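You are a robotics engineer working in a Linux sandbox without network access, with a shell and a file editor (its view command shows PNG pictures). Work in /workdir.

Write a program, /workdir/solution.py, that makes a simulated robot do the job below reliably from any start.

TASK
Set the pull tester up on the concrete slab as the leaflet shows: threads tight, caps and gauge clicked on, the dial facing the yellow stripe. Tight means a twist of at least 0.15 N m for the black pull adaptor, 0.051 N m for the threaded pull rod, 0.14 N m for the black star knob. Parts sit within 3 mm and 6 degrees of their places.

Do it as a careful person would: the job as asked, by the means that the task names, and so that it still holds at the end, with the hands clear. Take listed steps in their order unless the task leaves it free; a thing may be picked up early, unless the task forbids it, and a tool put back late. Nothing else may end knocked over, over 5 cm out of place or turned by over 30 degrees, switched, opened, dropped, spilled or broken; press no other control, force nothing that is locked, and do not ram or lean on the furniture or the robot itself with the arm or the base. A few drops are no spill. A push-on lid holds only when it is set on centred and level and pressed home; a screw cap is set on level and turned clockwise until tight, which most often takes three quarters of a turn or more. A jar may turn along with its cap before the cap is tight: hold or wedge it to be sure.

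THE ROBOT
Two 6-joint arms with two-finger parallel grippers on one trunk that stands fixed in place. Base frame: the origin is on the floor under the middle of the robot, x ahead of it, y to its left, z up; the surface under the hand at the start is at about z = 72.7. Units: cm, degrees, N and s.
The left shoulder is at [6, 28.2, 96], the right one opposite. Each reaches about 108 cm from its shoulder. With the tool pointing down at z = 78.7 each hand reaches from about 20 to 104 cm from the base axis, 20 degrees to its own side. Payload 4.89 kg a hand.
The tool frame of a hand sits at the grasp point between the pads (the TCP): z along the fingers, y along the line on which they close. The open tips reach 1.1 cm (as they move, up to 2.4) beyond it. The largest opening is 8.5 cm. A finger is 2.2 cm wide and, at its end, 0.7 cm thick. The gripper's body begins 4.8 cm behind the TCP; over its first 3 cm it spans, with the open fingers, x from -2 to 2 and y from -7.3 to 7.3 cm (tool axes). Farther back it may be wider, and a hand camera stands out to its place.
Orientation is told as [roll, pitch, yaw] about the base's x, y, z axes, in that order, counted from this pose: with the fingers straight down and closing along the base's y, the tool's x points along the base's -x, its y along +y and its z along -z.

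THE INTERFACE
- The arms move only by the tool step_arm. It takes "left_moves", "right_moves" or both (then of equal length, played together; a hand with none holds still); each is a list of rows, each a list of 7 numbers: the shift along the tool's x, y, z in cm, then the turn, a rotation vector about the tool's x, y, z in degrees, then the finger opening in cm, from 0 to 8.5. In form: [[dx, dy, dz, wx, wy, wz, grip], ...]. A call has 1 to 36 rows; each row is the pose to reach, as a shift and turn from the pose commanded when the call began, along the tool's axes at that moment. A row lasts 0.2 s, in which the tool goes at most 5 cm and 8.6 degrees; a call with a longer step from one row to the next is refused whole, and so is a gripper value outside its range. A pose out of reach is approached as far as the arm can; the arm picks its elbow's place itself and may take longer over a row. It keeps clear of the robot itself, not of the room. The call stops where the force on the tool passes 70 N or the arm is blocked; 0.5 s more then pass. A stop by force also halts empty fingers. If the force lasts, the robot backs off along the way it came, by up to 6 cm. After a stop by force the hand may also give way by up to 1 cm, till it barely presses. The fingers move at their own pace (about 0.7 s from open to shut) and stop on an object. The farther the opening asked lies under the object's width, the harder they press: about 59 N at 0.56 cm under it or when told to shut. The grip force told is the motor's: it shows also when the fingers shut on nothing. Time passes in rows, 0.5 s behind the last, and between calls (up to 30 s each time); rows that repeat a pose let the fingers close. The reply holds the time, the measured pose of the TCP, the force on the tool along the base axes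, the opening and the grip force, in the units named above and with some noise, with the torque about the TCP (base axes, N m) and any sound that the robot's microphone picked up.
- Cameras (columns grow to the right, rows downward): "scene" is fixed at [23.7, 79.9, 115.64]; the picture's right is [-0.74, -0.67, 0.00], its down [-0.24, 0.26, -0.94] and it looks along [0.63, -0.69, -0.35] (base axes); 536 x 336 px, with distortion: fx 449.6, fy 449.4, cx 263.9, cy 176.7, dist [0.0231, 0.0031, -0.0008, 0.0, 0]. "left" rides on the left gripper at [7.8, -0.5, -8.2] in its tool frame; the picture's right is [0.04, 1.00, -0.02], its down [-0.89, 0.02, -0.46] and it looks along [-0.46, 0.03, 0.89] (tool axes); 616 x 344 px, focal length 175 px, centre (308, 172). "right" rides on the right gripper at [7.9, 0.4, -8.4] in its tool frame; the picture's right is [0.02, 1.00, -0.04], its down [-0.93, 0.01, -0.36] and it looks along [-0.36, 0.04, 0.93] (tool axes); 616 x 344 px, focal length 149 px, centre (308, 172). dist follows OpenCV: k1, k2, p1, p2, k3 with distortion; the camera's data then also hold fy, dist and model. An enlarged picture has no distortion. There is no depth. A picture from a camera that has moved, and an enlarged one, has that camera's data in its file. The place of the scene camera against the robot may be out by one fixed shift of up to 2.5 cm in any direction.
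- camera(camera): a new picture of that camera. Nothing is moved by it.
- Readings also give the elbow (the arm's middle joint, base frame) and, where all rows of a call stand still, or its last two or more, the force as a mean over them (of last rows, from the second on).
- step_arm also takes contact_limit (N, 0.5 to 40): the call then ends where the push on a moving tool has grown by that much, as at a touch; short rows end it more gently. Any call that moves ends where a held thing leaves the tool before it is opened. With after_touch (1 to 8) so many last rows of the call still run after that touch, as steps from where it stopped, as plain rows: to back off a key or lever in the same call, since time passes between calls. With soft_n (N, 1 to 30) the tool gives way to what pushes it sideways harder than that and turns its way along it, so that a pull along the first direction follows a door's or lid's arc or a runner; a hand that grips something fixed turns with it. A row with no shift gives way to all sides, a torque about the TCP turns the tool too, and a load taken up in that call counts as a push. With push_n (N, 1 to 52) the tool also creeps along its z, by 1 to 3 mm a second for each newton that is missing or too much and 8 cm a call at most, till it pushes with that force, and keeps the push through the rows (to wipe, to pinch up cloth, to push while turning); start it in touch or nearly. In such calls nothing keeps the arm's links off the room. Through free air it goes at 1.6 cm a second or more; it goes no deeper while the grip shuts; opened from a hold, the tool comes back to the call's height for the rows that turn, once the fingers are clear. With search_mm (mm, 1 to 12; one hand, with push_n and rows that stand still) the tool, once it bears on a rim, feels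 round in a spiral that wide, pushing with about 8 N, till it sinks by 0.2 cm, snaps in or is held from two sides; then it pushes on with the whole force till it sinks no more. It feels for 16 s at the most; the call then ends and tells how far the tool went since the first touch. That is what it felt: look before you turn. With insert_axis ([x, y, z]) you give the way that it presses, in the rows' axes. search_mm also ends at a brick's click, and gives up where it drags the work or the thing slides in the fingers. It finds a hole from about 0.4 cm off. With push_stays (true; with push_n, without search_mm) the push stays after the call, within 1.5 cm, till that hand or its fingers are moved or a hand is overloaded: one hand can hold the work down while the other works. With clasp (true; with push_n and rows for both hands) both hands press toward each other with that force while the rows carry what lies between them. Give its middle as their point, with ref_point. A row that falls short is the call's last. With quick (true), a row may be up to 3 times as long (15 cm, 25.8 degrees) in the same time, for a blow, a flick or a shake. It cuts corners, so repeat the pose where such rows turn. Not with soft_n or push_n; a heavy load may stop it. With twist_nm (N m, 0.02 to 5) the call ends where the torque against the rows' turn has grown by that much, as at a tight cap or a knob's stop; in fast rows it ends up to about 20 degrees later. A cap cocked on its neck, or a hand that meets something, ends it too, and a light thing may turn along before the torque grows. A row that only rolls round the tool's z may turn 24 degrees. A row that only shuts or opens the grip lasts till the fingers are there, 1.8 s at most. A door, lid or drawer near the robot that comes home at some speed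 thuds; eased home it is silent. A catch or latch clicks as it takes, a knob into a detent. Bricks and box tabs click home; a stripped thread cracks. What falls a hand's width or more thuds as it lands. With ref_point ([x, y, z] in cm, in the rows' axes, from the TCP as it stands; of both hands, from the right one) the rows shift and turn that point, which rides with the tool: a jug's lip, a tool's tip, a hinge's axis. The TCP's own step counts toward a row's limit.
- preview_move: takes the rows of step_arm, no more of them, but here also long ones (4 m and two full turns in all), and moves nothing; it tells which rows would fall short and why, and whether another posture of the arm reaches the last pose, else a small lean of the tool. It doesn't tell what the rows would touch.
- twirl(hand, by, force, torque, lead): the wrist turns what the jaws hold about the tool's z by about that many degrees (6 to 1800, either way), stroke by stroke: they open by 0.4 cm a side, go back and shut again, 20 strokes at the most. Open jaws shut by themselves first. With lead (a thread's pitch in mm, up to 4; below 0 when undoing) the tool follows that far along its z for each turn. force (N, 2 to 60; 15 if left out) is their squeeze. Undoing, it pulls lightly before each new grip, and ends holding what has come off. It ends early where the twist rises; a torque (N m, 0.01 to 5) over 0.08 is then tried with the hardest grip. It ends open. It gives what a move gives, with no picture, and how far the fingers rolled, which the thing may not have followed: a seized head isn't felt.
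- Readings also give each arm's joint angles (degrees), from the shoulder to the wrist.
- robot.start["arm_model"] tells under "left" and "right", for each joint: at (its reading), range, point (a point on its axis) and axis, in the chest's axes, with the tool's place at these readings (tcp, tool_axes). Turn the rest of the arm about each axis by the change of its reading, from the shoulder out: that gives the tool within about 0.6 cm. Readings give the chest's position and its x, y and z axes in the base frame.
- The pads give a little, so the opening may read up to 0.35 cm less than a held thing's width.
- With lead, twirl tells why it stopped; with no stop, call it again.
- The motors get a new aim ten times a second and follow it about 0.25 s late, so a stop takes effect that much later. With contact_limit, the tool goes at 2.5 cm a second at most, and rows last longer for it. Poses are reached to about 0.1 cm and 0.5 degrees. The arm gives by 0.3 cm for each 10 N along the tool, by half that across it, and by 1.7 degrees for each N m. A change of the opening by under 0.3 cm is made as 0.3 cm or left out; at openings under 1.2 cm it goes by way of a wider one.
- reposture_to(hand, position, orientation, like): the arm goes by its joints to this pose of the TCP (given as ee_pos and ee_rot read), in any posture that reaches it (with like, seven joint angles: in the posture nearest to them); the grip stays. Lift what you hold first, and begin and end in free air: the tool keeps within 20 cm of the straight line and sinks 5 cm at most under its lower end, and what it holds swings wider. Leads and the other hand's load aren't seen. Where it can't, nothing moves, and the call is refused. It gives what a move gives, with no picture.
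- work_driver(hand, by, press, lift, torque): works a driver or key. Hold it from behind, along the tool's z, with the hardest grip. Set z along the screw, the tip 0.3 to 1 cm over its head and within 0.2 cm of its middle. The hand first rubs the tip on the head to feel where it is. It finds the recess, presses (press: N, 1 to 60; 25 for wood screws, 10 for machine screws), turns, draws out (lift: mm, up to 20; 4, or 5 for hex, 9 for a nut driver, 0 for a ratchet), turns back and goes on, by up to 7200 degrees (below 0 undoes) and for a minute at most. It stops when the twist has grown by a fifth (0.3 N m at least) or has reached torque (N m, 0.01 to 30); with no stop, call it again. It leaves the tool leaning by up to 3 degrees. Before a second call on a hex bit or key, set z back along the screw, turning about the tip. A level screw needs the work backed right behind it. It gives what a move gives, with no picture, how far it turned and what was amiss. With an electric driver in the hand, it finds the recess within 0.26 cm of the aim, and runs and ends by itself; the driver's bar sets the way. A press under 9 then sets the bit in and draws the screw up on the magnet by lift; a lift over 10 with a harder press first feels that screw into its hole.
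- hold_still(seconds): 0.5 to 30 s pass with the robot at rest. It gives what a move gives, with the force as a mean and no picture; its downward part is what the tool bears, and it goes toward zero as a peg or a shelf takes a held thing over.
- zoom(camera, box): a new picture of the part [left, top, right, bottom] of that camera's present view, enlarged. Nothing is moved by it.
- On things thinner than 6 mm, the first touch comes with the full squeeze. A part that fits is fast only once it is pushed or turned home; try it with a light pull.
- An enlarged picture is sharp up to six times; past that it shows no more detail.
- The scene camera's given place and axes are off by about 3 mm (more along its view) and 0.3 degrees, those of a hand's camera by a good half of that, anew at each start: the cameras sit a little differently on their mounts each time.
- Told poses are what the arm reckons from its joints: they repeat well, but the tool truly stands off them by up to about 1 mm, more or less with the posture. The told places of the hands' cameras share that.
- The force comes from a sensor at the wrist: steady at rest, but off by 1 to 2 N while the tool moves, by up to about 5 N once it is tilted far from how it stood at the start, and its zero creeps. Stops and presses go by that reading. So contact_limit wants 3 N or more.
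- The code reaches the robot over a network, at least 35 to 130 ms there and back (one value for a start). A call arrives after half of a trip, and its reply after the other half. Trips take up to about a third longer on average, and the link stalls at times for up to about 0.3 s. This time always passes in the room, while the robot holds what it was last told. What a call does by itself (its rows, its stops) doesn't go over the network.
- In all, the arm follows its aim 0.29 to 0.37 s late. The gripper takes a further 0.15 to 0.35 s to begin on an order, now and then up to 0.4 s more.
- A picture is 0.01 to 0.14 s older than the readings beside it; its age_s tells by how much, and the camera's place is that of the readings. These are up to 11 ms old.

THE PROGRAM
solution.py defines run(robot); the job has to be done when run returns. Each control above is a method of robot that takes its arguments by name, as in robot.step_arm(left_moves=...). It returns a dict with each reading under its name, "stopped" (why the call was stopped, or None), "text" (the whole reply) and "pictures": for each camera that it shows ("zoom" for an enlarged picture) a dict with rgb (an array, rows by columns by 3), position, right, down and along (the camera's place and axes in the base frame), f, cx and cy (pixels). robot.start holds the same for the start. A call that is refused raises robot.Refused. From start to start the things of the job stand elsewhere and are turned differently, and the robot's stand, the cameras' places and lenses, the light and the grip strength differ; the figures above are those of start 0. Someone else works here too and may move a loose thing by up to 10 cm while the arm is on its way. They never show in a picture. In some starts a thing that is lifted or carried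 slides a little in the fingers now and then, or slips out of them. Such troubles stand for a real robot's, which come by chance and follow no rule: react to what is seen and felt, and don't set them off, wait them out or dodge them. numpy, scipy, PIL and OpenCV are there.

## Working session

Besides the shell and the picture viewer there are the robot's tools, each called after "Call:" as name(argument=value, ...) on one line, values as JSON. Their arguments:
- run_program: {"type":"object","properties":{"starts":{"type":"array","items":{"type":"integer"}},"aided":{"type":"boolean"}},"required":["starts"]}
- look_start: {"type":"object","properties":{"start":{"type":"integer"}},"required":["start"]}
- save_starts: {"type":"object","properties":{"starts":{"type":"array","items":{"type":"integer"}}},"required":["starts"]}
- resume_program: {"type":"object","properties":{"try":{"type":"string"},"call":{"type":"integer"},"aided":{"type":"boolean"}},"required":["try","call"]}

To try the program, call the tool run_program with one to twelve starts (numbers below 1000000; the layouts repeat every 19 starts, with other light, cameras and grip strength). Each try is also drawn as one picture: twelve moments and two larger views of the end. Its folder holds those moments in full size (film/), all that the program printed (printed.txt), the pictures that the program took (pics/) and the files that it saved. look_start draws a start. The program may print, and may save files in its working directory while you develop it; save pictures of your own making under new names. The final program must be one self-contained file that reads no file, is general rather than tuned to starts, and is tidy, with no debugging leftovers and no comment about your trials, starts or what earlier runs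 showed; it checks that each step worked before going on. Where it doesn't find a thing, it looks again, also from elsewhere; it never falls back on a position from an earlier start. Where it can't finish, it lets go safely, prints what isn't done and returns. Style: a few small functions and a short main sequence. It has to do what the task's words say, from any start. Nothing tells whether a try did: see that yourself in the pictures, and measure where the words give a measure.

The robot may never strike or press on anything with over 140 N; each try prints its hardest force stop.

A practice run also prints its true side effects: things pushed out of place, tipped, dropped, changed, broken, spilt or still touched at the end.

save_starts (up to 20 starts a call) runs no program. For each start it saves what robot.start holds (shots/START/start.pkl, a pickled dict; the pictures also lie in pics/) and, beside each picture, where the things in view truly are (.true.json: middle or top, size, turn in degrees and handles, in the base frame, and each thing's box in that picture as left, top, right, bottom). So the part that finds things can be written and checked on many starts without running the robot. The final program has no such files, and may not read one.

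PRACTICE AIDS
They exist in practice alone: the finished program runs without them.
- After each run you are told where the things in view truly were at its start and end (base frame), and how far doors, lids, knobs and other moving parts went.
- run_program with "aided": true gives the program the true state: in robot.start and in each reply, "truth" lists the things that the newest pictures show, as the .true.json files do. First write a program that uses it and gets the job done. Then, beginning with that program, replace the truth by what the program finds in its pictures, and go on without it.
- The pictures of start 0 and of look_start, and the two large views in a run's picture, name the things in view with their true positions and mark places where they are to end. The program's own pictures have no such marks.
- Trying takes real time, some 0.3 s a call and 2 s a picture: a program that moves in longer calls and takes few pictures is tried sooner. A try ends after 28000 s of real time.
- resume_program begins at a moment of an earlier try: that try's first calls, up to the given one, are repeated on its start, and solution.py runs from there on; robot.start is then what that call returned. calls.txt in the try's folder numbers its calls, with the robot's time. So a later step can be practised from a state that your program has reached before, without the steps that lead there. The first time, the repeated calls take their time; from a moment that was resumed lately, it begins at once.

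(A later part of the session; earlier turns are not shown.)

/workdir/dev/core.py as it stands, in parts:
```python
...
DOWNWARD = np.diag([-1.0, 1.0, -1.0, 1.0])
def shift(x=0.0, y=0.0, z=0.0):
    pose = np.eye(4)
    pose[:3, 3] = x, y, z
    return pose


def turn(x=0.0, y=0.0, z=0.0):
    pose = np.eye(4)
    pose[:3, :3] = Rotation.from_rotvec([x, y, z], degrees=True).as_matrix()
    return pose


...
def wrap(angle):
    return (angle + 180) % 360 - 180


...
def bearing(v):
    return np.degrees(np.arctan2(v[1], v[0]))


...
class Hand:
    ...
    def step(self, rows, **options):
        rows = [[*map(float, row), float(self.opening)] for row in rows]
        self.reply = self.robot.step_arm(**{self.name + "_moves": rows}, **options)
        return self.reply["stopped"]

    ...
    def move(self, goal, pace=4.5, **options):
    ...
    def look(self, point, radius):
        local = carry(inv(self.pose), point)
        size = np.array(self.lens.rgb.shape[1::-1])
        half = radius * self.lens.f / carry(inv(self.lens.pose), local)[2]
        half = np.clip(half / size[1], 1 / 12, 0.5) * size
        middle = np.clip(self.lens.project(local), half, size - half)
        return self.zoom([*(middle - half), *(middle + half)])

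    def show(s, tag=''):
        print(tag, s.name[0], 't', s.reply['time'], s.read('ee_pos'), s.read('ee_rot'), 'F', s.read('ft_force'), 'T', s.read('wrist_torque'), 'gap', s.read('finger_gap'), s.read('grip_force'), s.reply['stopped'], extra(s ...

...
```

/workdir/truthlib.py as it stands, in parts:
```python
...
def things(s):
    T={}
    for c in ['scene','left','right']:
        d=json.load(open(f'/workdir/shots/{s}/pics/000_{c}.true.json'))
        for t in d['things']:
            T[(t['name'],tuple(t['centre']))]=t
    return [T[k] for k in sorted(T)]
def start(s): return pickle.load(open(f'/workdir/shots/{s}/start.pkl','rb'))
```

```bash
cd /workdir && ls && cat dev/core.py
```

```text
data9.py
dev
devlib.py
dump.py
dump.txt
lay.py
mounts9.pkl
pics
r1.pkl
r2.pkl
runs
sheet.py
shots
solution.py
start0
t1.py
t2.py
t3.py
t4.py
t5.py
t6.py
t7.py
truthlib.py
v1.jpg
v2.jpg
v_scene.jpg
import cv2
import numpy as np
from scipy import ndimage, optimize
from scipy.spatial.transform import Rotation

UP = np.array([0.0, 0.0, 1.0])
DOWNWARD = np.diag([-1.0, 1.0, -1.0, 1.0])


def shift(x=0.0, y=0.0, z=0.0):
    pose = np.eye(4)
    pose[:3, 3] = x, y, z
    return pose


def turn(x=0.0, y=0.0, z=0.0):
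    pose = np.eye(4)
    pose[:3, :3] = Rotation.from_rotvec([x, y, z], degrees=True).as_matrix()
    return pose


def turn_of(pose):
    return Rotation.from_matrix(pose[:3, :3]).as_rotvec(degrees=True)


def carry(pose, points):
    return np.asarray(points) @ pose[:3, :3].T + pose[:3, 3]


def wrap(angle):
    return (angle + 180) % 360 - 180


def unit(v):
    return v / (np.linalg.norm(v, axis=-1, keepdims=True) + 1e-12)


def bearing(v):
    return np.degrees(np.arctan2(v[1], v[0]))


def swing(a, b):
    """The shortest turn, as a rotation vector, that takes direction a to b."""
    axis = np.cross(a, b)
    return unit(axis) * np.degrees(np.arctan2(np.linalg.norm(axis), np.dot(a, b)))


inv = np.linalg.inv
norm = np.linalg.norm


class View:
    def __init__(self, picture, mount=np.eye(4)):
        self.rgb = picture["rgb"]
        self.f, self.centre = picture["f"], np.array([picture["cx"], picture["cy"]]) - 0.5
        self.told = shift(*picture["position"])
        axes = np.column_stack([picture[k] for k in ("right", "down", "along")])
        self.told[:3, :3] = Rotation.from_matrix(axes).as_matrix()
        self.pose = self.told @ mount
        self.slopes = slopes(self.rgb)

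    def project(self, points):
        local = carry(inv(self.pose), points)
        return self.centre + self.f * local[..., :2] / np.maximum(local[..., 2:], 0.1)

    def shows(self, points):
        pixels = self.project(points)
        return np.all((pixels > 3) & (pixels < np.array(self.rgb.shape[1::-1]) - 4), axis=-1)

    def on_level(self, pixels, z):
        flat = (np.asarray(pixels, float) - self.centre) / self.f
        rays = flat @ self.pose[:3, :2].T + self.pose[:3, 2]
        return self.pose[:3, 3] + rays * (z - self.pose[2, 3]) / rays[..., 2:]


class Hand:
    def __init__(self, robot, name):
        self.robot, self.name = robot, name
        self.side = 1 if name == "left" else -1
        self.reply = robot.start
        self.opening = 8.5
        self.mount = np.eye(4)
        if self.read("finger_gap") < 8:
            self.opening = 0 if self.read("grip_force") > 5 else float(self.read("finger_gap"))
        pic = robot.start["pictures"].get(name) or robot.camera(camera=name)["pictures"][name]
        self.lens = View(pic)
        self.lens.pose = inv(self.pose) @ self.lens.pose

    def read(self, key):
        return np.array(self.reply[f"{self.name}_{key}"])

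    @property
    def pose(self):
        roll, pitch, yaw = self.read("ee_rot")
        return shift(*self.read("ee_pos")) @ turn(z=yaw) @ turn(y=pitch) @ turn(x=roll) @ DOWNWARD

    def posture(self, pose):
        base = np.array([6.0, 42.0 * self.side, 96.0])
        x, _, z, tcp = pose[:3].T
        wrist = tcp - 24.2 * z
        out = wrist - base
        heading = np.arctan2(out[1], out[0]) + self.side * np.arcsin(min(1, 13.3 / norm(out[:2])))
        across = np.array([-np.sin(heading), np.cos(heading), 0])
        ahead = unit(np.cross(z, across))
        knuckle = wrist - 10 * ahead
        stretch = norm(knuckle + 13.3 * self.side * across - base)
        roll = np.degrees(np.arctan2(np.cross(ahead, x) @ z, -ahead @ x))
        return stretch, roll, abs(z @ across)

    def reaches(self, pose):
        stretch, roll, flat = self.posture(pose)
        return 21 < stretch < 80.5 and abs(roll) < 165 and flat < 0.9

    def step(self, rows, **options):
        rows = [[*map(float, row), float(self.opening)] for row in rows]
        self.reply = self.robot.step_arm(**{self.name + "_moves": rows}, **options)
        return self.reply["stopped"]

    def path(self, start, goal, pace):
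        ends = []
        for pose in (start, goal):
            lean = swing(-UP, pose[:3, 2])
            yaw = bearing(-(inv(turn(*lean)) @ pose)[:3, 0])
            roll = self.posture(pose)[1]
            ends.append(np.r_[pose[:3, 3], lean, roll + wrap(yaw - roll)])
        way = ends[1] - ends[0]
        count = int(max(norm(way[:3]) / pace, (norm(way[3:6]) + abs(way[6])) / 8)) + 1
        return [shift(*v[:3]) @ turn(*v[3:6]) @ turn(z=v[6]) @ DOWNWARD
                for v in np.linspace(*ends, count + 1)[1:]]

    def move(self, goal, pace=4.5, **options):
        start = self.pose
        poses = self.path(start, goal, pace)
        for first in range(0, len(poses), 20):
            steps = [inv(start) @ pose for pose in poses[first:first + 20]]
            stopped = self.step([[*s[:3, 3], *turn_of(s)] for s in steps], **options)
            if stopped:
                return stopped
            start = start @ steps[-1]
        return None

    def zoom(self, box):
        picture = self.robot.zoom(camera=self.name, box=[float(v) for v in box])["pictures"]["zoom"]
        return View(picture, self.mount)

    def look(self, point, radius):
        local = carry(inv(self.pose), point)
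        size = np.array(self.lens.rgb.shape[1::-1])
        half = radius * self.lens.f / carry(inv(self.lens.pose), local)[2]
        half = np.clip(half / size[1], 1 / 12, 0.5) * size
        middle = np.clip(self.lens.project(local), half, size - half)
        return self.zoom([*(middle - half), *(middle + half)])

    def show(s, tag=''):
        print(tag, s.name[0], 't', s.reply['time'], s.read('ee_pos'), s.read('ee_rot'), 'F', s.read('ft_force'), 'T', s.read('wrist_torque'), 'gap', s.read('finger_gap'), s.read('grip_force'), s.reply['stopped'], extra(s.reply))

def extra(r):
    return [l for l in r['text'].split('\n') if not l.startswith(('left_', 'right_', 'chest', 'time', 'left joints', 'right joints'))]
```

```bash
cd /workdir && cat dev/vis.py && cat dev/det.py
```

```text
def level_grid(centre, half, z, per_cm):
    xs, ys = (np.arange(-h, h, 1 / per_cm) + c for c, h in zip(centre, np.broadcast_to(half, 2)))
    return np.stack(np.broadcast_arrays(xs[:, None], ys[None], z), -1)


def sample(image, pixels):
    pixels = np.float32(pixels)
    return cv2.remap(image, pixels[..., 0], pixels[..., 1], cv2.INTER_LINEAR)


def blur(image, sigma):
    return cv2.GaussianBlur(np.float32(image), (0, 0), sigma)


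def speckles(view, grid):
    grey = np.log(sample(view.rgb, view.project(grid)).mean(-1) + 8)
    spots = blur(grey, 1.2) - blur(grey, 4)
    plain = ndimage.maximum_filter(blur(abs(spots), 5), 9) < 0.05
    return np.clip(spots, -0.1, 0.1) * plain


def match_speckles(views, centre):
    grid = level_grid(centre, 8, centre[2], 30)
    maps = [speckles(view, grid) for view in views]
    matches = []
    for a in range(len(views)):
        pairs = []
        for i, j in 30 + 30 * np.array(list(np.ndindex(13, 13))):
            patch = maps[a][i:i + 45, j:j + 45]
            if np.mean(patch == 0) < 0.1:
                score = cv2.matchTemplate(maps[a - 1][i - 30:i + 75, j - 30:j + 75], patch, cv2.TM_CCOEFF_NORMED)
                if score.max() > 0.65:
                    slip = np.array(ndimage.center_of_mass(np.maximum(score - 0.8 * score.max(), 0))) - 30
                    pairs.append([grid[i + 22, j + 22], grid[i + 22, j + 22] + np.r_[slip / 30, 0]])
        pairs = np.reshape(pairs, (-1, 2, 3))
        matches.append((views[a], views[a].project(pairs[:, 0]), views[a - 1], views[a - 1].project(pairs[:, 1])))
    return matches


def solve_mount(views, centre):
    def misfit(x):
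        for view in views:
            view.pose = view.told @ shift(*x[:3]) @ turn(*x[3:6])
        gaps = [(u.on_level(a, centre[2]) - v.on_level(b, centre[2]))[:, :2] for u, a, v, b in matches]
        return np.r_[np.concatenate(gaps).ravel(), x * 0.03]
    x = np.zeros(6)
    for spread in (0.05, 0.01):
        matches = match_speckles(views, centre)
        x = optimize.least_squares(misfit, x, loss="cauchy", f_scale=spread).x
        gaps = misfit(x)
    return x, [len(m[1]) for m in matches], (np.mean(abs(gaps) < 0.02), np.median(abs(gaps)))


def polyline(corners, z, spacing=0.2):
    """Points along a line through the corners, each paired with a second point just ahead of it."""
    corners = np.c_[corners, np.full(len(corners), z)]
    pairs = []
    for a, b in zip(corners, corners[1:]):
        count = max(1, int(norm(b - a) / spacing))
        for point in np.linspace(a, b, 2 * count + 1)[1::2]:
            pairs.append([point, point + 0.01 * unit(b - a)])
    return np.array(pairs)


def ring(radius, z, x=0.0, y=0.0, lobes=0.0):
    angles = np.linspace(0, 2 * np.pi, 12 * int(2 + 2 * radius), endpoint=False)[:, None] + [0, 0.01]
    radii = radius + lobes * np.cos(6 * angles)
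    return np.stack([x + radii * np.cos(angles), y + radii * np.sin(angles), z + 0 * angles], -1)


def oblong(half_x, half_y, z, y=0.0):
    return polyline(np.array([(1, 1), (-1, 1), (-1, -1), (1, -1), (1, 1)]) * (half_x, half_y) + (0, y), z, 0.3)


def slopes(rgb, sigma=0.9):
    smooth = np.log(blur(rgb, sigma) + 15)
    return [cv2.Sobel(smooth, cv2.CV_32F, *order, scale=1 / 8) for order in ((1, 0), (0, 1))]


def nudge(x):
    return shift(*x[:3]) @ turn(*x[3:6]) @ np.diag([1 + x[6]] * 3 + [1])


def edge_offsets(view, pairs, spread):
    pixels = view.project(pairs)
    normal = unit(pixels[:, 1] - pixels[:, 0])[:, ::-1] * (1, -1)
    per_cm = view.f / norm(pairs[:, 0].mean(0) - view.pose[:3, 3])
    width = max(spread * per_cm, 0.9)
    steps = np.arange(-3 * width, 3 * width, 0.25)
    probes = pixels[:, :1] + normal[:, None] * steps[:, None]
    du, dv = (sample(slope, probes) for slope in view.slopes)
    nu, nv = normal.T[..., None, None]
    strength = np.maximum(norm(du * nu + dv * nv, axis=-1) - norm(du * nv - dv * nu, axis=-1), 0)
    strength = ndimage.gaussian_filter1d(strength, 2)
    peaks = strength * (strength == ndimage.maximum_filter1d(strength, 5))
    votes = peaks ** 2 / (peaks ** 2 + 0.04 ** 2) * np.exp(-0.5 * (steps / width) ** 2)
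    return normal, votes @ steps / (votes.sum(1) + 1e-6), votes.max(1), width


def fit(views, outline, pose, freedom, reach=0.25):
    x, freedom = np.zeros(7), np.array(freedom, float)
    for spread in np.geomspace(reach, 0.012, 14):
        rows, wanted, support = [np.eye(7)], [-x], []
        for view in views:
            placed = [carry(pose @ nudge((x + d) * freedom), outline) for d in np.eye(8, 7, -1) * 0.01]
            normal, offset, weight, width = edge_offsets(view, placed[0], spread)
            pixels = view.project(np.array(placed)[:, :, 0])
            gain = np.sqrt(weight) / width
            rows.append((((pixels[1:] - pixels[0]) * normal).sum(-1) * 100 * gain).T)
            wanted.append(offset * gain)
            support.append(weight.mean())
        x += np.linalg.lstsq(np.vstack(rows), np.concatenate(wanted), rcond=None)[0]
    return pose @ nudge(x * freedom), np.mean(sorted(support)[-3:])


def hexagon(z):
    angles = np.radians(np.arange(0, 361, 60))
    return polyline(1.08 * np.c_[np.cos(angles), np.sin(angles)], z)


def pair(radius, z, x):
    return np.vstack([ring(radius, z, x), ring(radius, z, -x)])


STEM = [(2.6, .8), (3.7, .8), (3.7, .5), (4.8, .5), (4.8, -.5), (3.7, -.5), (3.7, -.8), (2.6, -.8)]
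BALLS = [ring(.22, .5, 1.12 * np.cos(a), 1.12 * np.sin(a))[::3] for a in np.radians(np.arange(0, 360, 36))]
KINDS = dict(
    plate=([ring(1.68, 1.2)], [oblong(8.5, 2.7, 1.2), pair(.43, 1.2, 3.8), pair(.63, 1.2, 6.8)], 180, [0]),
    bridge=([ring(.7, 1.6)], [oblong(8.5, 2.7, 1.6), pair(.65, 1.6, 6.8)], 180, [0]),
    cell=([ring(.71, 2.8)], [oblong(2, 2, 2.8), ring(.9, 2.8, y=-6.2), ring(.53, 2.7, y=-6.2)], 360, [0]),
    adaptor=([ring(1.35, .4), ring(.66, 3.2)], [hexagon(3.1)], 60, [0, .9]),
    cap=([ring(.8, 1.7), ring(1.1, 1.35)], [], 0, [0, .9]),
    knob=([ring(2.58, 2.9, lobes=.16)], [ring(2.33, 3.2, lobes=.14)], 60, [0, .9]),
    gauge=([ring(2.35, 2.2), ring(2.5, 2.0)], [polyline(STEM, 1.1, .08)], 360, [0, .9]),
    washer=([ring(1.55, .5), ring(.68, .5)], [], 0, [1.7]),
    cage=([ring(1.55, .5), ring(.68, .5)], BALLS, 36, [1.7]),
    leg=([ring(1.07, 6.8), ring(.5, 9.4)], [], 0, [1.6]),
    rod=([ring(.52, 12.2)], [hexagon(2.1)], 60, [1.6]),
)


def edge_map(rgb, sigma):
    du, dv = slopes(rgb, 0.8)
    field = ((du + 1j * dv) ** 2).sum(-1)
    field /= abs(field) + 0.05 ** 2
    return blur(np.dstack([field.real, field.imag]), sigma)


def doubled(directions):
    x, y = np.moveaxis(unit(directions), -1, 0)
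    return np.stack([y * y - x * x, -2 * x * y], -1)


def round_spots(views, rings, centre, half, count, per_cm=6):
    score = 0
    for outline in rings:
        grid = level_grid(centre, half, centre[2] + outline[0, 0, 2], per_cm)
        seen = [view.shows(grid) * unit(view.pose[:3, 3] - grid)[..., 2] ** 4 for view in views]
        field = sum(edge_map(sample(view.rgb, view.project(grid)), 0.7) * share[..., None] for view, share in zip(views, seen))
        field /= (sum(seen) + 0.3)[..., None]
        for point, normal in zip(outline[:, 0, :2], doubled((outline[:, 1] - outline[:, 0])[:, 1::-1])):
            score = score + np.roll(field @ normal, -np.round(point * per_cm).astype(int), (0, 1)) / len(outline) / len(rings)
    peaks = np.flatnonzero(score == ndimage.maximum_filter(score, 7))
    best = peaks[np.argsort(-score.flat[peaks])[:count]]
    return grid.reshape(-1, 3)[best, :2], score.flat[best]


def best_pose(views, outline, poses, sigma=0.12):
    placed = np.einsum("pij,nkj->pnki", poses[:, :3, :3], outline) + poses[:, None, None, :3, 3]
    score = 0
    for view in views:
        pixels = view.project(placed)
        field = edge_map(view.rgb, sigma * view.f / norm(poses[0, :3, 3] - view.pose[:3, 3]))
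        score = score + (sample(field, pixels[:, :, 0]) * doubled(pixels[:, :, 1] - pixels[:, :, 0])).sum((1, 2))
    return poses[np.argmax(score)]


def tint(views, pose, points):
    return np.median([np.median(np.log(sample(view.rgb, view.project(carry(pose, points))[None])[0] + 8.), 0) for view in views], 0)


def detect(views, name, s, centre, half, count=5):
    rings, rest, period, levels = KINDS[name]
    outline = np.vstack(rings + rest) * s
    found = []
    for level in levels:
        z = centre[2] + level * s
        for (x, y), sc in zip(*round_spots(views, [r * s for r in rings], [*centre[:2], z], half, count)):
            top = np.array([x, y, z + outline[:, 0, 2].max()])
            near = sorted((v for v in views if v.shows(top)), key=lambda v: norm(v.pose[:3, 3] - top))[:4]
            if not near: continue
            pose = best_pose(near, outline, np.array([shift(x, y, z) @ turn(z=a) for a in np.arange(0, period + 1, 1.5)]))
            pose, q = fit(near, outline, pose, [.3, .3, .2, 0, 0, 3, 0], 0.2)
            found.append((q, sc, pose, near))
    return sorted(found, key=lambda f: -f[0])
```

```bash
cd /workdir && cat truthlib.py devlib.py data9.py sheet.py; tail -60 solution.py; ls runs | tail -30; ls shots | head -50
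```

```text
import json,pickle
def things(s):
    T={}
    for c in ['scene','left','right']:
        d=json.load(open(f'/workdir/shots/{s}/pics/000_{c}.true.json'))
        for t in d['things']:
            T[(t['name'],tuple(t['centre']))]=t
    return [T[k] for k in sorted(T)]
def start(s): return pickle.load(open(f'/workdir/shots/{s}/start.pkl','rb'))
import json,pickle,time,glob,sys
import numpy as np
from PIL import Image
from sheet import sheet
np.set_printoptions(suppress=True,linewidth=170,precision=3)
def pic(path):
    d=json.load(open(path+'.json')); d={k:np.array(v) if isinstance(v,list) else v for k,v in d.items()}
    d['rgb']=np.array(Image.open(path+'.png').convert('RGB')); return d
import cv2
def overlay(v,P,crop=None,gain=1.0,size=300):
    uv=v.project(P); 
    if crop is None:
        im=np.uint8(np.clip(v.rgb*gain,0,255)); q=uv
    else:
        c=(uv.min(0)+uv.max(0))/2; h=np.ptp(uv,axis=0).max()*crop/2+4; k=size/2/h
        A=np.array([[k,0,size/2-k*c[0]],[0,k,size/2-k*c[1]]]); im=cv2.warpAffine(np.uint8(np.clip(v.rgb*gain,0,255)),A,(size,size),flags=cv2.INTER_CUBIC); q=uv*k+A[:,2]
    im=np.ascontiguousarray(im)
    for u in q:
        if abs(u).max()<5000: cv2.circle(im,(int(round(u[0]*8)),int(round(u[1]*8))),6,(0,255,0),-1,cv2.LINE_AA,3)
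    return im
from devlib import *
import os
STARTS=[0,1,2,3,4,5,6,7,8,9,11,12]
def load(s):
    D=pickle.load(open(f'/workdir/runs/009_start{s}/data.pkl','rb'))
    T={}
    for t in D['truth']: T.setdefault(t['name'].split()[-1],[]).append(t)
    for t in D['more']: T.setdefault(t['name'].split()[-1],[t])
    D['T']=T; sl=T['slab'][0]; D['s']=sl['size'][0]/24; D['z']=sl['foot_top_z'][0]
    D['c']=np.r_[sl['centre'][:2],D['z']+6*D['s']]
    return D
import sys
from PIL import Image, ImageDraw
def sheet(files,out,cols=3,scale=1.0,labels=None):
    ims=[Image.open(f).convert('RGB') if isinstance(f,str) else Image.fromarray(f) for f in files]
    w=int(max(i.width for i in ims)*scale);h=int(max(i.height for i in ims)*scale)
    rows=(len(ims)+cols-1)//cols
    S=Image.new('RGB',(w*cols,h*rows))
    for k,i in enumerate(ims):
        if scale!=1: i=i.resize((int(i.width*scale),int(i.height*scale)),Image.LANCZOS)
        S.paste(i,((k%cols)*w,(k//cols)*h))
        l=labels[k] if labels else (files[k][-28:] if isinstance(files[k],str) else str(k))
        ImageDraw.Draw(S).text(((k%cols)*w+3,(k//cols)*h+2),l,fill=(0,255,255))
    S.save(out)
if __name__=='__main__':
    sheet(sys.argv[4:],sys.argv[1],int(sys.argv[2]),float(sys.argv[3]))
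    return normal, votes @ steps / (votes.sum(1) + 1e-6), votes.max(1), width


def fit(views, outline, pose, freedom, reach=0.25):
    x, freedom = np.zeros(7), np.array(freedom, float)
    for spread in np.geomspace(reach, 0.012, 14):
        rows, wanted, support = [np.eye(7)], [-x], []
        for view in views:
            placed = [carry(pose @ nudge((x + d) * freedom), outline) for d in np.eye(8, 7, -1) * 0.01]
            normal, offset, weight, width = edge_offsets(view, placed[0], spread)
            pixels = view.project(np.array(placed)[:, :, 0])
            gain = np.sqrt(weight) / width
            rows.append((((pixels[1:] - pixels[0]) * normal).sum(-1) * 100 * gain).T)
            wanted.append(offset * gain)
            support.append(weight.mean())
        x += np.linalg.lstsq(np.vstack(rows), np.concatenate(wanted), rcond=None)[0]
    return pose @ nudge(x * freedom), np.mean(support)
import pickle,time,sys
def run(robot):
    so=sys.stdout; sys.stdout=open('log.txt','w')
    try: go(robot)
    finally: sys.stdout.close(); sys.stdout=so
def within_reach(H,pose):
    out=unit((pose[:3,3]-[6,42*H.side,0])*[1,1,0])
    for k in range(60):
        p=shift(*(pose[:3,3]-out*0.5*k))@turn(*(np.cross(out,UP)*k))@shift(*-pose[:3,3])@pose
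        if H.reaches(p): return p
    return pose
def go(robot):
    L,R=Hand(robot,'left'),Hand(robot,'right')
    sl=[t for t in robot.start['truth'] if 'slab' in t['name']][0]
    c=np.array(sl['centre']); c[2]=sl['foot_top_z'][0]+sl['size'][0]/4
    D={'truth':robot.start['truth'],'survey':[],'first':[],'cal':{'left':[],'right':[]},'close':[],'touch':{},'more':[]}
    def pk(v,H): return dict(rgb=v.rgb,f=v.f,cx=v.centre[0],cy=v.centre[1],position=v.told[:3,3],right=v.told[:3,0],down=v.told[:3,1],along=v.told[:3,2],tool=H.pose,hand=H.name)
    park=lambda H:H.move(shift(48,H.side*30,108)@DOWNWARD)
    for H in (R,L): park(H)
    for H in (R,L): D['first'].append(pk(H.zoom([68,0,548,268]),H))
    for H,ys in ((L,(32,9)),(R,(-38,-14))):
        for k,y in enumerate(ys):
            for x in (-4,12,28)[::1-2*k]:
                H.move(within_reach(H,shift(c[0]+x,c[1]+y,107)@DOWNWARD)); H.show()
                D['survey'].append(pk(H.zoom([129,0,487,200]),H))
                D['more']+=[t for t in robot.hold_still(seconds=0.5)['truth'] if 'leaf' in t['name'] or 'board' in t['name']]
        for yaw,h,off in ((0,14,9),(-100,7,3),(-10,7,0),(60,9,8),(120,7,2)):
            H.move(within_reach(H,shift(*c)@turn(z=yaw-H.side*15)@shift(off,0,h)@DOWNWARD)); H.show('cal')
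            D['cal'][H.name].append(pk(H.look(c,5.5),H))
        H.move(within_reach(H,shift(*c[:2],100)@DOWNWARD))
        for t in robot.start['truth']:
            n=t['name'].split()[-1]; p=np.array(t['centre']); p[2]=t['foot_top_z'][1]
            if n in('slab','board','leaflet') or (p[1]>c[1])!=(H is L): continue
            if n in ('cap','adaptor') and p[0]>c[0]+15 and p[1]>c[1]-5: continue
            e={'t':t,'v':[]}
            for off in (7.8,0):
                H.move(within_reach(H,shift(p[0]+off,p[1],max(p[2]+6,93))@DOWNWARD)); H.show(n)
                e['v'].append(pk(H.look(t['centre'],max(t['size'])/2+2),H))
            e['now']=robot.hold_still(seconds=0.5)['truth']
            D['close'].append(e)
        H.move(within_reach(H,shift(*H.pose[:2,3],100)@DOWNWARD))
        park(H)
    pickle.dump(D,open('data.pkl','wb'))
002_start0
003_start0
004_start0
006_start2
007_start0
007_start11
007_start2
008_start2
009_start0
009_start1
009_start11
009_start12
009_start2
009_start3
009_start4
009_start5
009_start6
009_start7
009_start8
009_start9
0
1
10
11
12
13
14
15
16
17
18
19
2
20
21
22
23
24
25
26
27
28
29
3
30
31
32
33
34
35
36
37
38
4
5
6
7
8
9
```

```bash
cd /workdir && python3 -c "
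from truthlib import *
for s in range(19):
    T=things(s)
    print('---',s)
    print('; '.join(f\"{k[:22]} {[round(v) for v in t.get('middle',t.get('top'))[:2]]}\" for k,t in (T.items() if isinstance(T,dict) else [(t['name'],t) for t in T])))
" 2>&1 | head -12
```

```text
Traceback (most recent call last):
  File "<string>", line 6, in <module>
    print('; '.join(f"{k[:22]} {[round(v) for v in t.get('middle',t.get('top'))[:2]]}" for k,t in (T.items() if isinstance(T,dict) else [(t['name'],t) for t in T])))
          ~~~~~~~~~^^^^^^^^^^^^^^^^^^^^^^^^^^^^^^^^^^^^^^^^^^^^^^^^^^^^^^^^^^^^^^^^^^^^^^^^^^^^^^^^^^^^^^^^^^^^^^^^^^^^^^^^^^^^^^^^^^^^^^^^^^^^^^^^^^^^^^^^^^^^^^^^^
  File "<string>", line 6, in <genexpr>
    print('; '.join(f"{k[:22]} {[round(v) for v in t.get('middle',t.get('top'))[:2]]}" for k,t in (T.items() if isinstance(T,dict) else [(t['name'],t) for t in T])))
                                                   ~~~~~~~~~~~~~~~~~~~~~~~~~~~~^^^^
TypeError: 'NoneType' object is not subscriptable
--- 0
```

```bash
cd /workdir && python3 -c "
from truthlib import *
for t in things(2): print(t)
for s in range(19):
    T=things(s)
    print(s,' '.join(f\"{t['name'].split()[-1][:5]}({t['centre'][0]:.0f},{t['centre'][1]:.0f})\" for t in T if t['name'].split()[-1] in ('slab','cap','adaptor','knob','gauge','plate','bridge','cell','rod','cage')))
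" 2>&1
```

```text
{'name': 'bearing washer', 'centre': [65.5, -26.0, 75.1], 'size': [3.4, 3.4, 0.5], 'yaw': 89.0, 'tilt': 0, 'foot_top_z': [74.8, 75.4], 'box': [354, 98, 372, 117]}
{'name': 'bearing washer', 'centre': [65.7, -19.0, 75.1], 'size': [3.4, 3.4, 0.5], 'yaw': 104.0, 'tilt': 0, 'foot_top_z': [74.8, 75.4], 'box': [390, 94, 409, 113]}
{'name': 'black leg cap', 'centre': [47.6, -24.5, 73.9], 'size': [2.4, 2.4, 1.8], 'yaw': 123.0, 'tilt': 0, 'foot_top_z': [73.0, 74.8]}
{'name': 'black leg cap', 'centre': [57.2, -16.5, 74.9], 'size': [2.4, 2.4, 1.8], 'yaw': -173.0, 'tilt': 0, 'foot_top_z': [74.0, 75.8], 'box': [411, 40, 430, 58]}
{'name': 'black pull adaptor', 'centre': [85.4, 18.5, 74.7], 'size': [2.9, 2.9, 3.4], 'yaw': 22.0, 'tilt': 0, 'foot_top_z': [73.0, 76.4], 'box': [533, 163, 563, 180]}
{'name': 'black star knob', 'centre': [54.3, -40.2, 74.7], 'size': [5.9, 5.1, 3.4], 'yaw': -145.0, 'tilt': 0, 'foot_top_z': [73.0, 76.4], 'box': [262, 26, 298, 69]}
{'name': 'blue load cell', 'centre': [77.0, 28.5, 74.5], 'size': [4.3, 9.9, 3.0], 'yaw': 50.0, 'tilt': 0, 'foot_top_z': [73.0, 76.0], 'box': [581, 128, 616, 153]}
{'name': 'brass ball cage', 'centre': [65.9, -12.0, 75.1], 'size': [3.4, 3.4, 0.6], 'yaw': -108.0, 'tilt': 0, 'foot_top_z': [74.8, 75.5], 'box': [426, 91, 447, 110]}
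{'name': 'concrete test slab', 'centre': [67.4, 10.8, 77.1], 'size': [25.8, 18.3, 8.2], 'yaw': -65.0, 'tilt': 0, 'foot_top_z': [73.0, 81.2], 'box': [470, 10, 616, 172]}
{'name': 'load gauge', 'centre': [69.9, -40.1, 74.2], 'size': [5.4, 2.4, 7.9], 'yaw': -61.0, 'tilt': 90, 'foot_top_z': [73.0, 75.4], 'box': [279, 117, 308, 151]}
{'name': 'red tester bridge', 'centre': [67.7, 37.9, 74.1], 'size': [18.3, 5.8, 2.3], 'yaw': 71.0, 'tilt': 0, 'foot_top_z': [73.0, 75.3]}
{'name': 'tester foot plate', 'centre': [52.1, 45.7, 73.6], 'size': [18.3, 5.8, 1.3], 'yaw': -109.0, 'tilt': 0, 'foot_top_z': [73.0, 74.3]}
{'name': 'tester leg', 'centre': [74.3, -17.6, 79.8], 'size': [2.4, 2.4, 10.1], 'yaw': 172.0, 'tilt': 0, 'foot_top_z': [74.7, 84.8], 'box': [396, 141, 430, 168]}
{'name': 'tester leg', 'centre': [74.5, -11.7, 79.8], 'size': [2.4, 2.4, 10.1], 'yaw': 67.0, 'tilt': 0, 'foot_top_z': [74.7, 84.8], 'box': [425, 139, 466, 165]}
{'name': 'tester parts board', 'centre': [65.1, -21.1, 74.4], 'size': [26.9, 24.8, 2.9], 'yaw': -92.0, 'tilt': 0, 'foot_top_z': [73.0, 75.9], 'box': [314, 12, 480, 162]}
{'name': 'threaded pull rod', 'centre': [74.2, -23.5, 81.3], 'size': [2.0, 2.4, 13.1], 'yaw': 48.0, 'tilt': 0, 'foot_top_z': [74.7, 87.8], 'box': [369, 144, 403, 180]}
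0 cap(65,-10) cap(106,7) adapt(98,-6) knob(71,-33) cell(88,28) cage(84,-14) slab(85,8) gauge(105,-12) bridg(85,42) plate(68,34) rod(92,-25)
1 cap(42,-8) cap(76,-28) adapt(79,-12) knob(39,-46) cell(62,12) cage(56,-42) slab(58,-8) gauge(47,-35) bridg(52,26) plate(41,12) rod(62,-38)
2 cap(48,-24) cap(57,-16) adapt(85,18) knob(54,-40) cell(77,28) cage(66,-12) slab(67,11) gauge(70,-40) bridg(68,38) plate(52,46) rod(74,-24)
3 cap(41,-2) cap(49,0) adapt(77,1) knob(45,-22) cell(64,31) cage(58,-23) slab(59,8) gauge(79,-16) bridg(62,41) plate(46,26) rod(64,-29)
4 cap(52,-7) cap(96,-19) adapt(48,4) knob(50,-14) cell(81,28) cage(62,-19) slab(65,6) gauge(97,-13) bridg(69,32) plate(48,32) rod(73,-28)
5 cap(56,7) cap(83,-12) adapt(88,-32) knob(61,-38) cell(77,25) cage(70,-13) slab(69,9) gauge(72,-37) bridg(64,37) plate(54,35) rod(78,-17)
6 cap(47,-11) cap(53,-2) adapt(52,-39) knob(58,-24) cell(77,23) cage(67,-29) slab(66,4) gauge(63,-43) bridg(61,34) plate(48,28) rod(74,-14)
7 cap(42,-10) cap(44,-15) adapt(46,14) knob(58,-39) cell(70,31) cage(61,-15) slab(63,7) gauge(44,-28) bridg(56,37) plate(43,31) rod(69,-20)
8 cap(82,-38) cap(88,-12) adapt(61,8) knob(67,-24) cell(91,16) cage(87,-32) slab(72,0) gauge(79,-46) bridg(76,28) plate(59,20) rod(95,-35)
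9 cap(68,-13) cap(74,-43) adapt(70,3) knob(94,-46) cell(96,33) cage(80,-22) slab(84,6) gauge(98,-23) bridg(85,34) plate(73,30) rod(88,-26)
10 cap(57,-21) cap(99,-19) adapt(60,-36) knob(57,-7) cell(80,38) cage(76,-7) slab(74,15) gauge(80,-33) bridg(68,53) plate(56,40) rod(85,-17)
11 cap(34,-37) cap(72,2) adapt(56,10) knob(41,-15) cell(39,49) cage(48,-15) slab(44,10) gauge(28,-29) bridg(48,34) plate(29,20) rod(56,-9)
12 cap(24,-41) cap(58,-7) adapt(42,-47) knob(31,0) cell(60,24) cage(42,-19) slab(46,1) gauge(34,-22) bridg(42,31) plate(31,23) rod(49,-32)
13 cap(59,-14) cap(93,-16) adapt(102,-27) knob(75,-41) cell(90,47) cage(70,-27) slab(76,7) gauge(91,1) bridg(74,33) plate(61,31) rod(78,-12)
14 cap(42,-26) cap(55,-48) adapt(40,-44) knob(62,-59) cell(61,19) cage(55,-30) slab(62,-9) gauge(79,-37) bridg(46,-2) plate(52,34) rod(63,-28)
15 cap(62,-52) cap(73,-40) adapt(90,-19) knob(85,-42) cell(57,28) cage(70,-22) slab(75,-4) gauge(78,-50) bridg(67,22) plate(80,25) rod(78,-28)
16 cap(47,-8) cap(50,-16) adapt(54,-9) knob(48,-36) cell(45,45) cage(65,-27) slab(66,10) gauge(85,-16) bridg(70,38) plate(49,29) rod(73,-31)
17 cap(38,-11) cap(42,7) adapt(45,16) knob(47,-41) cell(64,38) cage(54,-22) slab(62,11) gauge(59,-36) bridg(53,31) plate(37,23) rod(63,-10)
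18 cap(38,-5) cap(42,4) adapt(32,7) knob(67,-18) cell(64,31) cage(49,-17) slab(60,5) gauge(62,-30) bridg(53,33) plate(36,29) rod(57,-26)
```

View /workdir/start0/pics/000_scene.png

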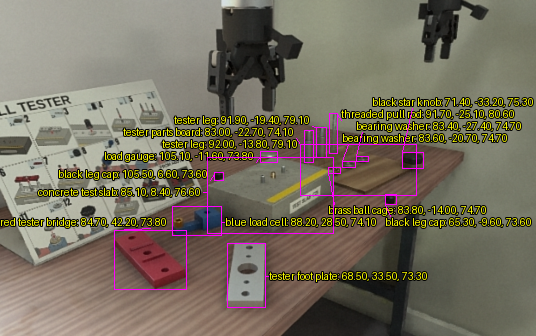

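```bash
cd /workdir && cat > dev/exp_common.py <<'EOF'

import pickle,time,sys
def run(robot):
    so=sys.stdout; sys.stdout=open('log.txt','w')
    np.set_printoptions(suppress=True,linewidth=170,precision=2)
    try: go(robot)
    finally: sys.stdout.close(); sys.stdout=so
def tip(g): return 2.40-5.715*(1-np.sqrt(1-((g/2-.59)/5.715)**2))
def truth(H,name):
    return [t for t in H.reply['truth'] if t['name'].split()[-1]==name]
def tpose(t): return shift(*t['centre'][:2],t['foot_top_z'][0])@turn(z=t['yaw'])
def tsay(H,name):
    print('   truth',[(t['centre'],t['yaw'],t['tilt'],t['foot_top_z']) for t in truth(H,name)])
def grip(H,o):
    H.opening=o; H.step([[0]*6]*2)
def travel(H,goal,z=104):
    a=H.pose; a[2,3]=z; b=goal.copy(); b[2,3]=z
    for p in (a,b,goal): 
        if H.move(p): H.show('STOP')
def pick(H,pose,w,lift,hard=True):
    H.opening=min(8.5,w+2); travel(H,shift(z=4)@pose); H.move(pose,1.0); grip(H,0 if hard else w-0.3); H.show('gripped')
    H.move(shift(z=lift)@pose,0.6); H.step([[0]*6]*4); H.show('lifted')
def put(H,pose,first):
    travel(H,shift(z=first+0.6)@pose); H.step([[0]*6]*3); H.show('hover')
    st=H.move(shift(z=max(first-0.6,-0.2))@pose,0.1,contact_limit=3); H.show('enter %.2f'%(H.pose[2,3]-pose[2,3]))
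    if st and H.pose[2,3]-pose[2,3]>first-0.35:
        H.step([[0]*6]*3,push_n=8,search_mm=4); H.show('search %.2f'%(H.pose[2,3]-pose[2,3]))
        pose=pose.copy(); pose[:2,3]=H.pose[:2,3]
    if H.pose[2,3]-pose[2,3]>0.2:
        H.move(shift(z=-0.3)@pose,0.2,contact_limit=4); H.show('seat %.2f'%(H.pose[2,3]-pose[2,3]))
EOF
cat > dev/exp.py <<'EOF'
def go(robot):
    L,R=Hand(robot,'left'),Hand(robot,'right')
    T={}
    for t in robot.start['truth']: T.setdefault(t['name'].split()[-1],[]).append(t)
    sl=T['slab'][0]; s=sl['size'][0]/24; S=tpose(sl)@shift(z=6*s); print(S,s)
    park=lambda H:travel(H,shift(48,H.side*36,106)@DOWNWARD)
    def best(P,period,want):
        c=[P@turn(z=a) for a in np.arange(0,360,period)]
        return min(c,key=lambda p:abs(wrap(bearing(p[:3,0])-want)))
    G=lambda z,w,x=0:shift(x,0,z*s+tip(w*s))@DOWNWARD
    pick(L,best(tpose(T['plate'][0]),180,0)@G(.25,5.4),5.4*s,2)
    put(L,best(S,180,-20)@G(.25,5.4),1.6*s); grip(L,7.5); tsay(L,'plate')
    pick(L,best(tpose(T['adaptor'][0]),60,-140)@G(1.5,1.9),1.9*s,2); L.look(L.pose[:3,3],3)
    P=best(S,60,0)@G(1.5,1.9)
    travel(L,shift(z=2)@P); L.move(P,0.1,contact_limit=3); L.show('touch %.2f'%(L.pose[2,3]-P[2,3])); tsay(L,'adaptor')
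    for k in range(3):
        L.reply=robot.twirl(hand='left',by=720,force=15,torque=0.3,lead=1.75); L.show('twirl'); tsay(L,'adaptor')
        if L.reply['stopped']: break
    print(L.reply.keys())
    L.look(L.pose[:3,3],3)
EOF
cat dev/core.py dev/vis.py dev/exp_common.py dev/exp.py > solution.py
```

```text
(no output)
```

Call:
run_program(starts=[2], aided=true)

```text
start 2: the program ran to its end; ended at 189 s after 30 calls; force stops 0; side effects: the hand isn't clear of pt foot; picture: runs/010_start2/film.png
truly, at the start (base frame, cm): tester foot plate middle [52.1, 45.7, 73.6], turned -109.0 degrees; red tester bridge middle [67.7, 37.9, 74.1], turned 71.0 degrees; blue load cell middle [77.0, 28.5, 74.5], turned 50.0 degrees; tester leg middle [74.5, -11.7, 79.8], turned 67.0 degrees; bearing washer middle [65.7, -19.0, 75.1], turned 104.0 degrees; tester leg middle [74.3, -17.6, 79.8], turned 172.0 degrees; bearing washer middle [65.5, -26.0, 75.1], turned 89.0 degrees; brass ball cage middle [65.9, -12.0, 75.1], turned -108.0 degrees; black pull adaptor middle [85.4, 18.5, 74.7], turned 22.0 degrees; threaded pull rod middle [74.2, -23.5, 81.3], turned 48.0 degrees; black star knob middle [54.3, -40.2, 74.7], turned -145.0 degrees; load gauge middle [69.9, -40.1, 74.2], turned -61.0 degrees; black leg cap middle [47.6, -24.5, 73.9], turned 123.0 degrees; black leg cap middle [57.2, -16.5, 74.9], turned -173.0 degrees; tester parts board middle [65.1, -21.1, 74.4], turned -92.0 degrees; concrete test slab middle [67.4, 10.8, 77.1], turned -65.0 degrees
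truly, at the end (base frame, cm): tester foot plate middle [67.5, 10.8, 80.1], turned 115.0 degrees; red tester bridge middle [67.7, 37.9, 74.1], turned 71.0 degrees; blue load cell middle [77.0, 28.5, 74.5], turned 50.0 degrees; tester leg middle [74.5, -11.7, 79.8], turned 67.0 degrees; bearing washer middle [65.7, -19.0, 75.1], turned 104.0 degrees; tester leg middle [74.3, -17.6, 79.8], turned 172.0 degrees; bearing washer middle [65.5, -26.0, 75.1], turned 89.0 degrees; brass ball cage middle [65.9, -12.0, 75.1], turned -108.0 degrees; black pull adaptor middle [67.4, 10.8, 81.2], turned -85.0 degrees; threaded pull rod middle [74.2, -23.5, 81.3], turned 48.0 degrees; black star knob middle [54.3, -40.2, 74.7], turned -145.0 degrees; load gauge middle [69.9, -40.1, 74.2], turned -61.0 degrees; black leg cap middle [47.6, -24.5, 73.9], turned 123.0 degrees; black leg cap middle [57.2, -16.5, 74.9], turned -173.0 degrees; concrete test slab middle [67.4, 10.8, 77.1], turned -65.0 degrees; tester parts board middle [65.1, -21.1, 74.4], turned -92.0 degrees
```

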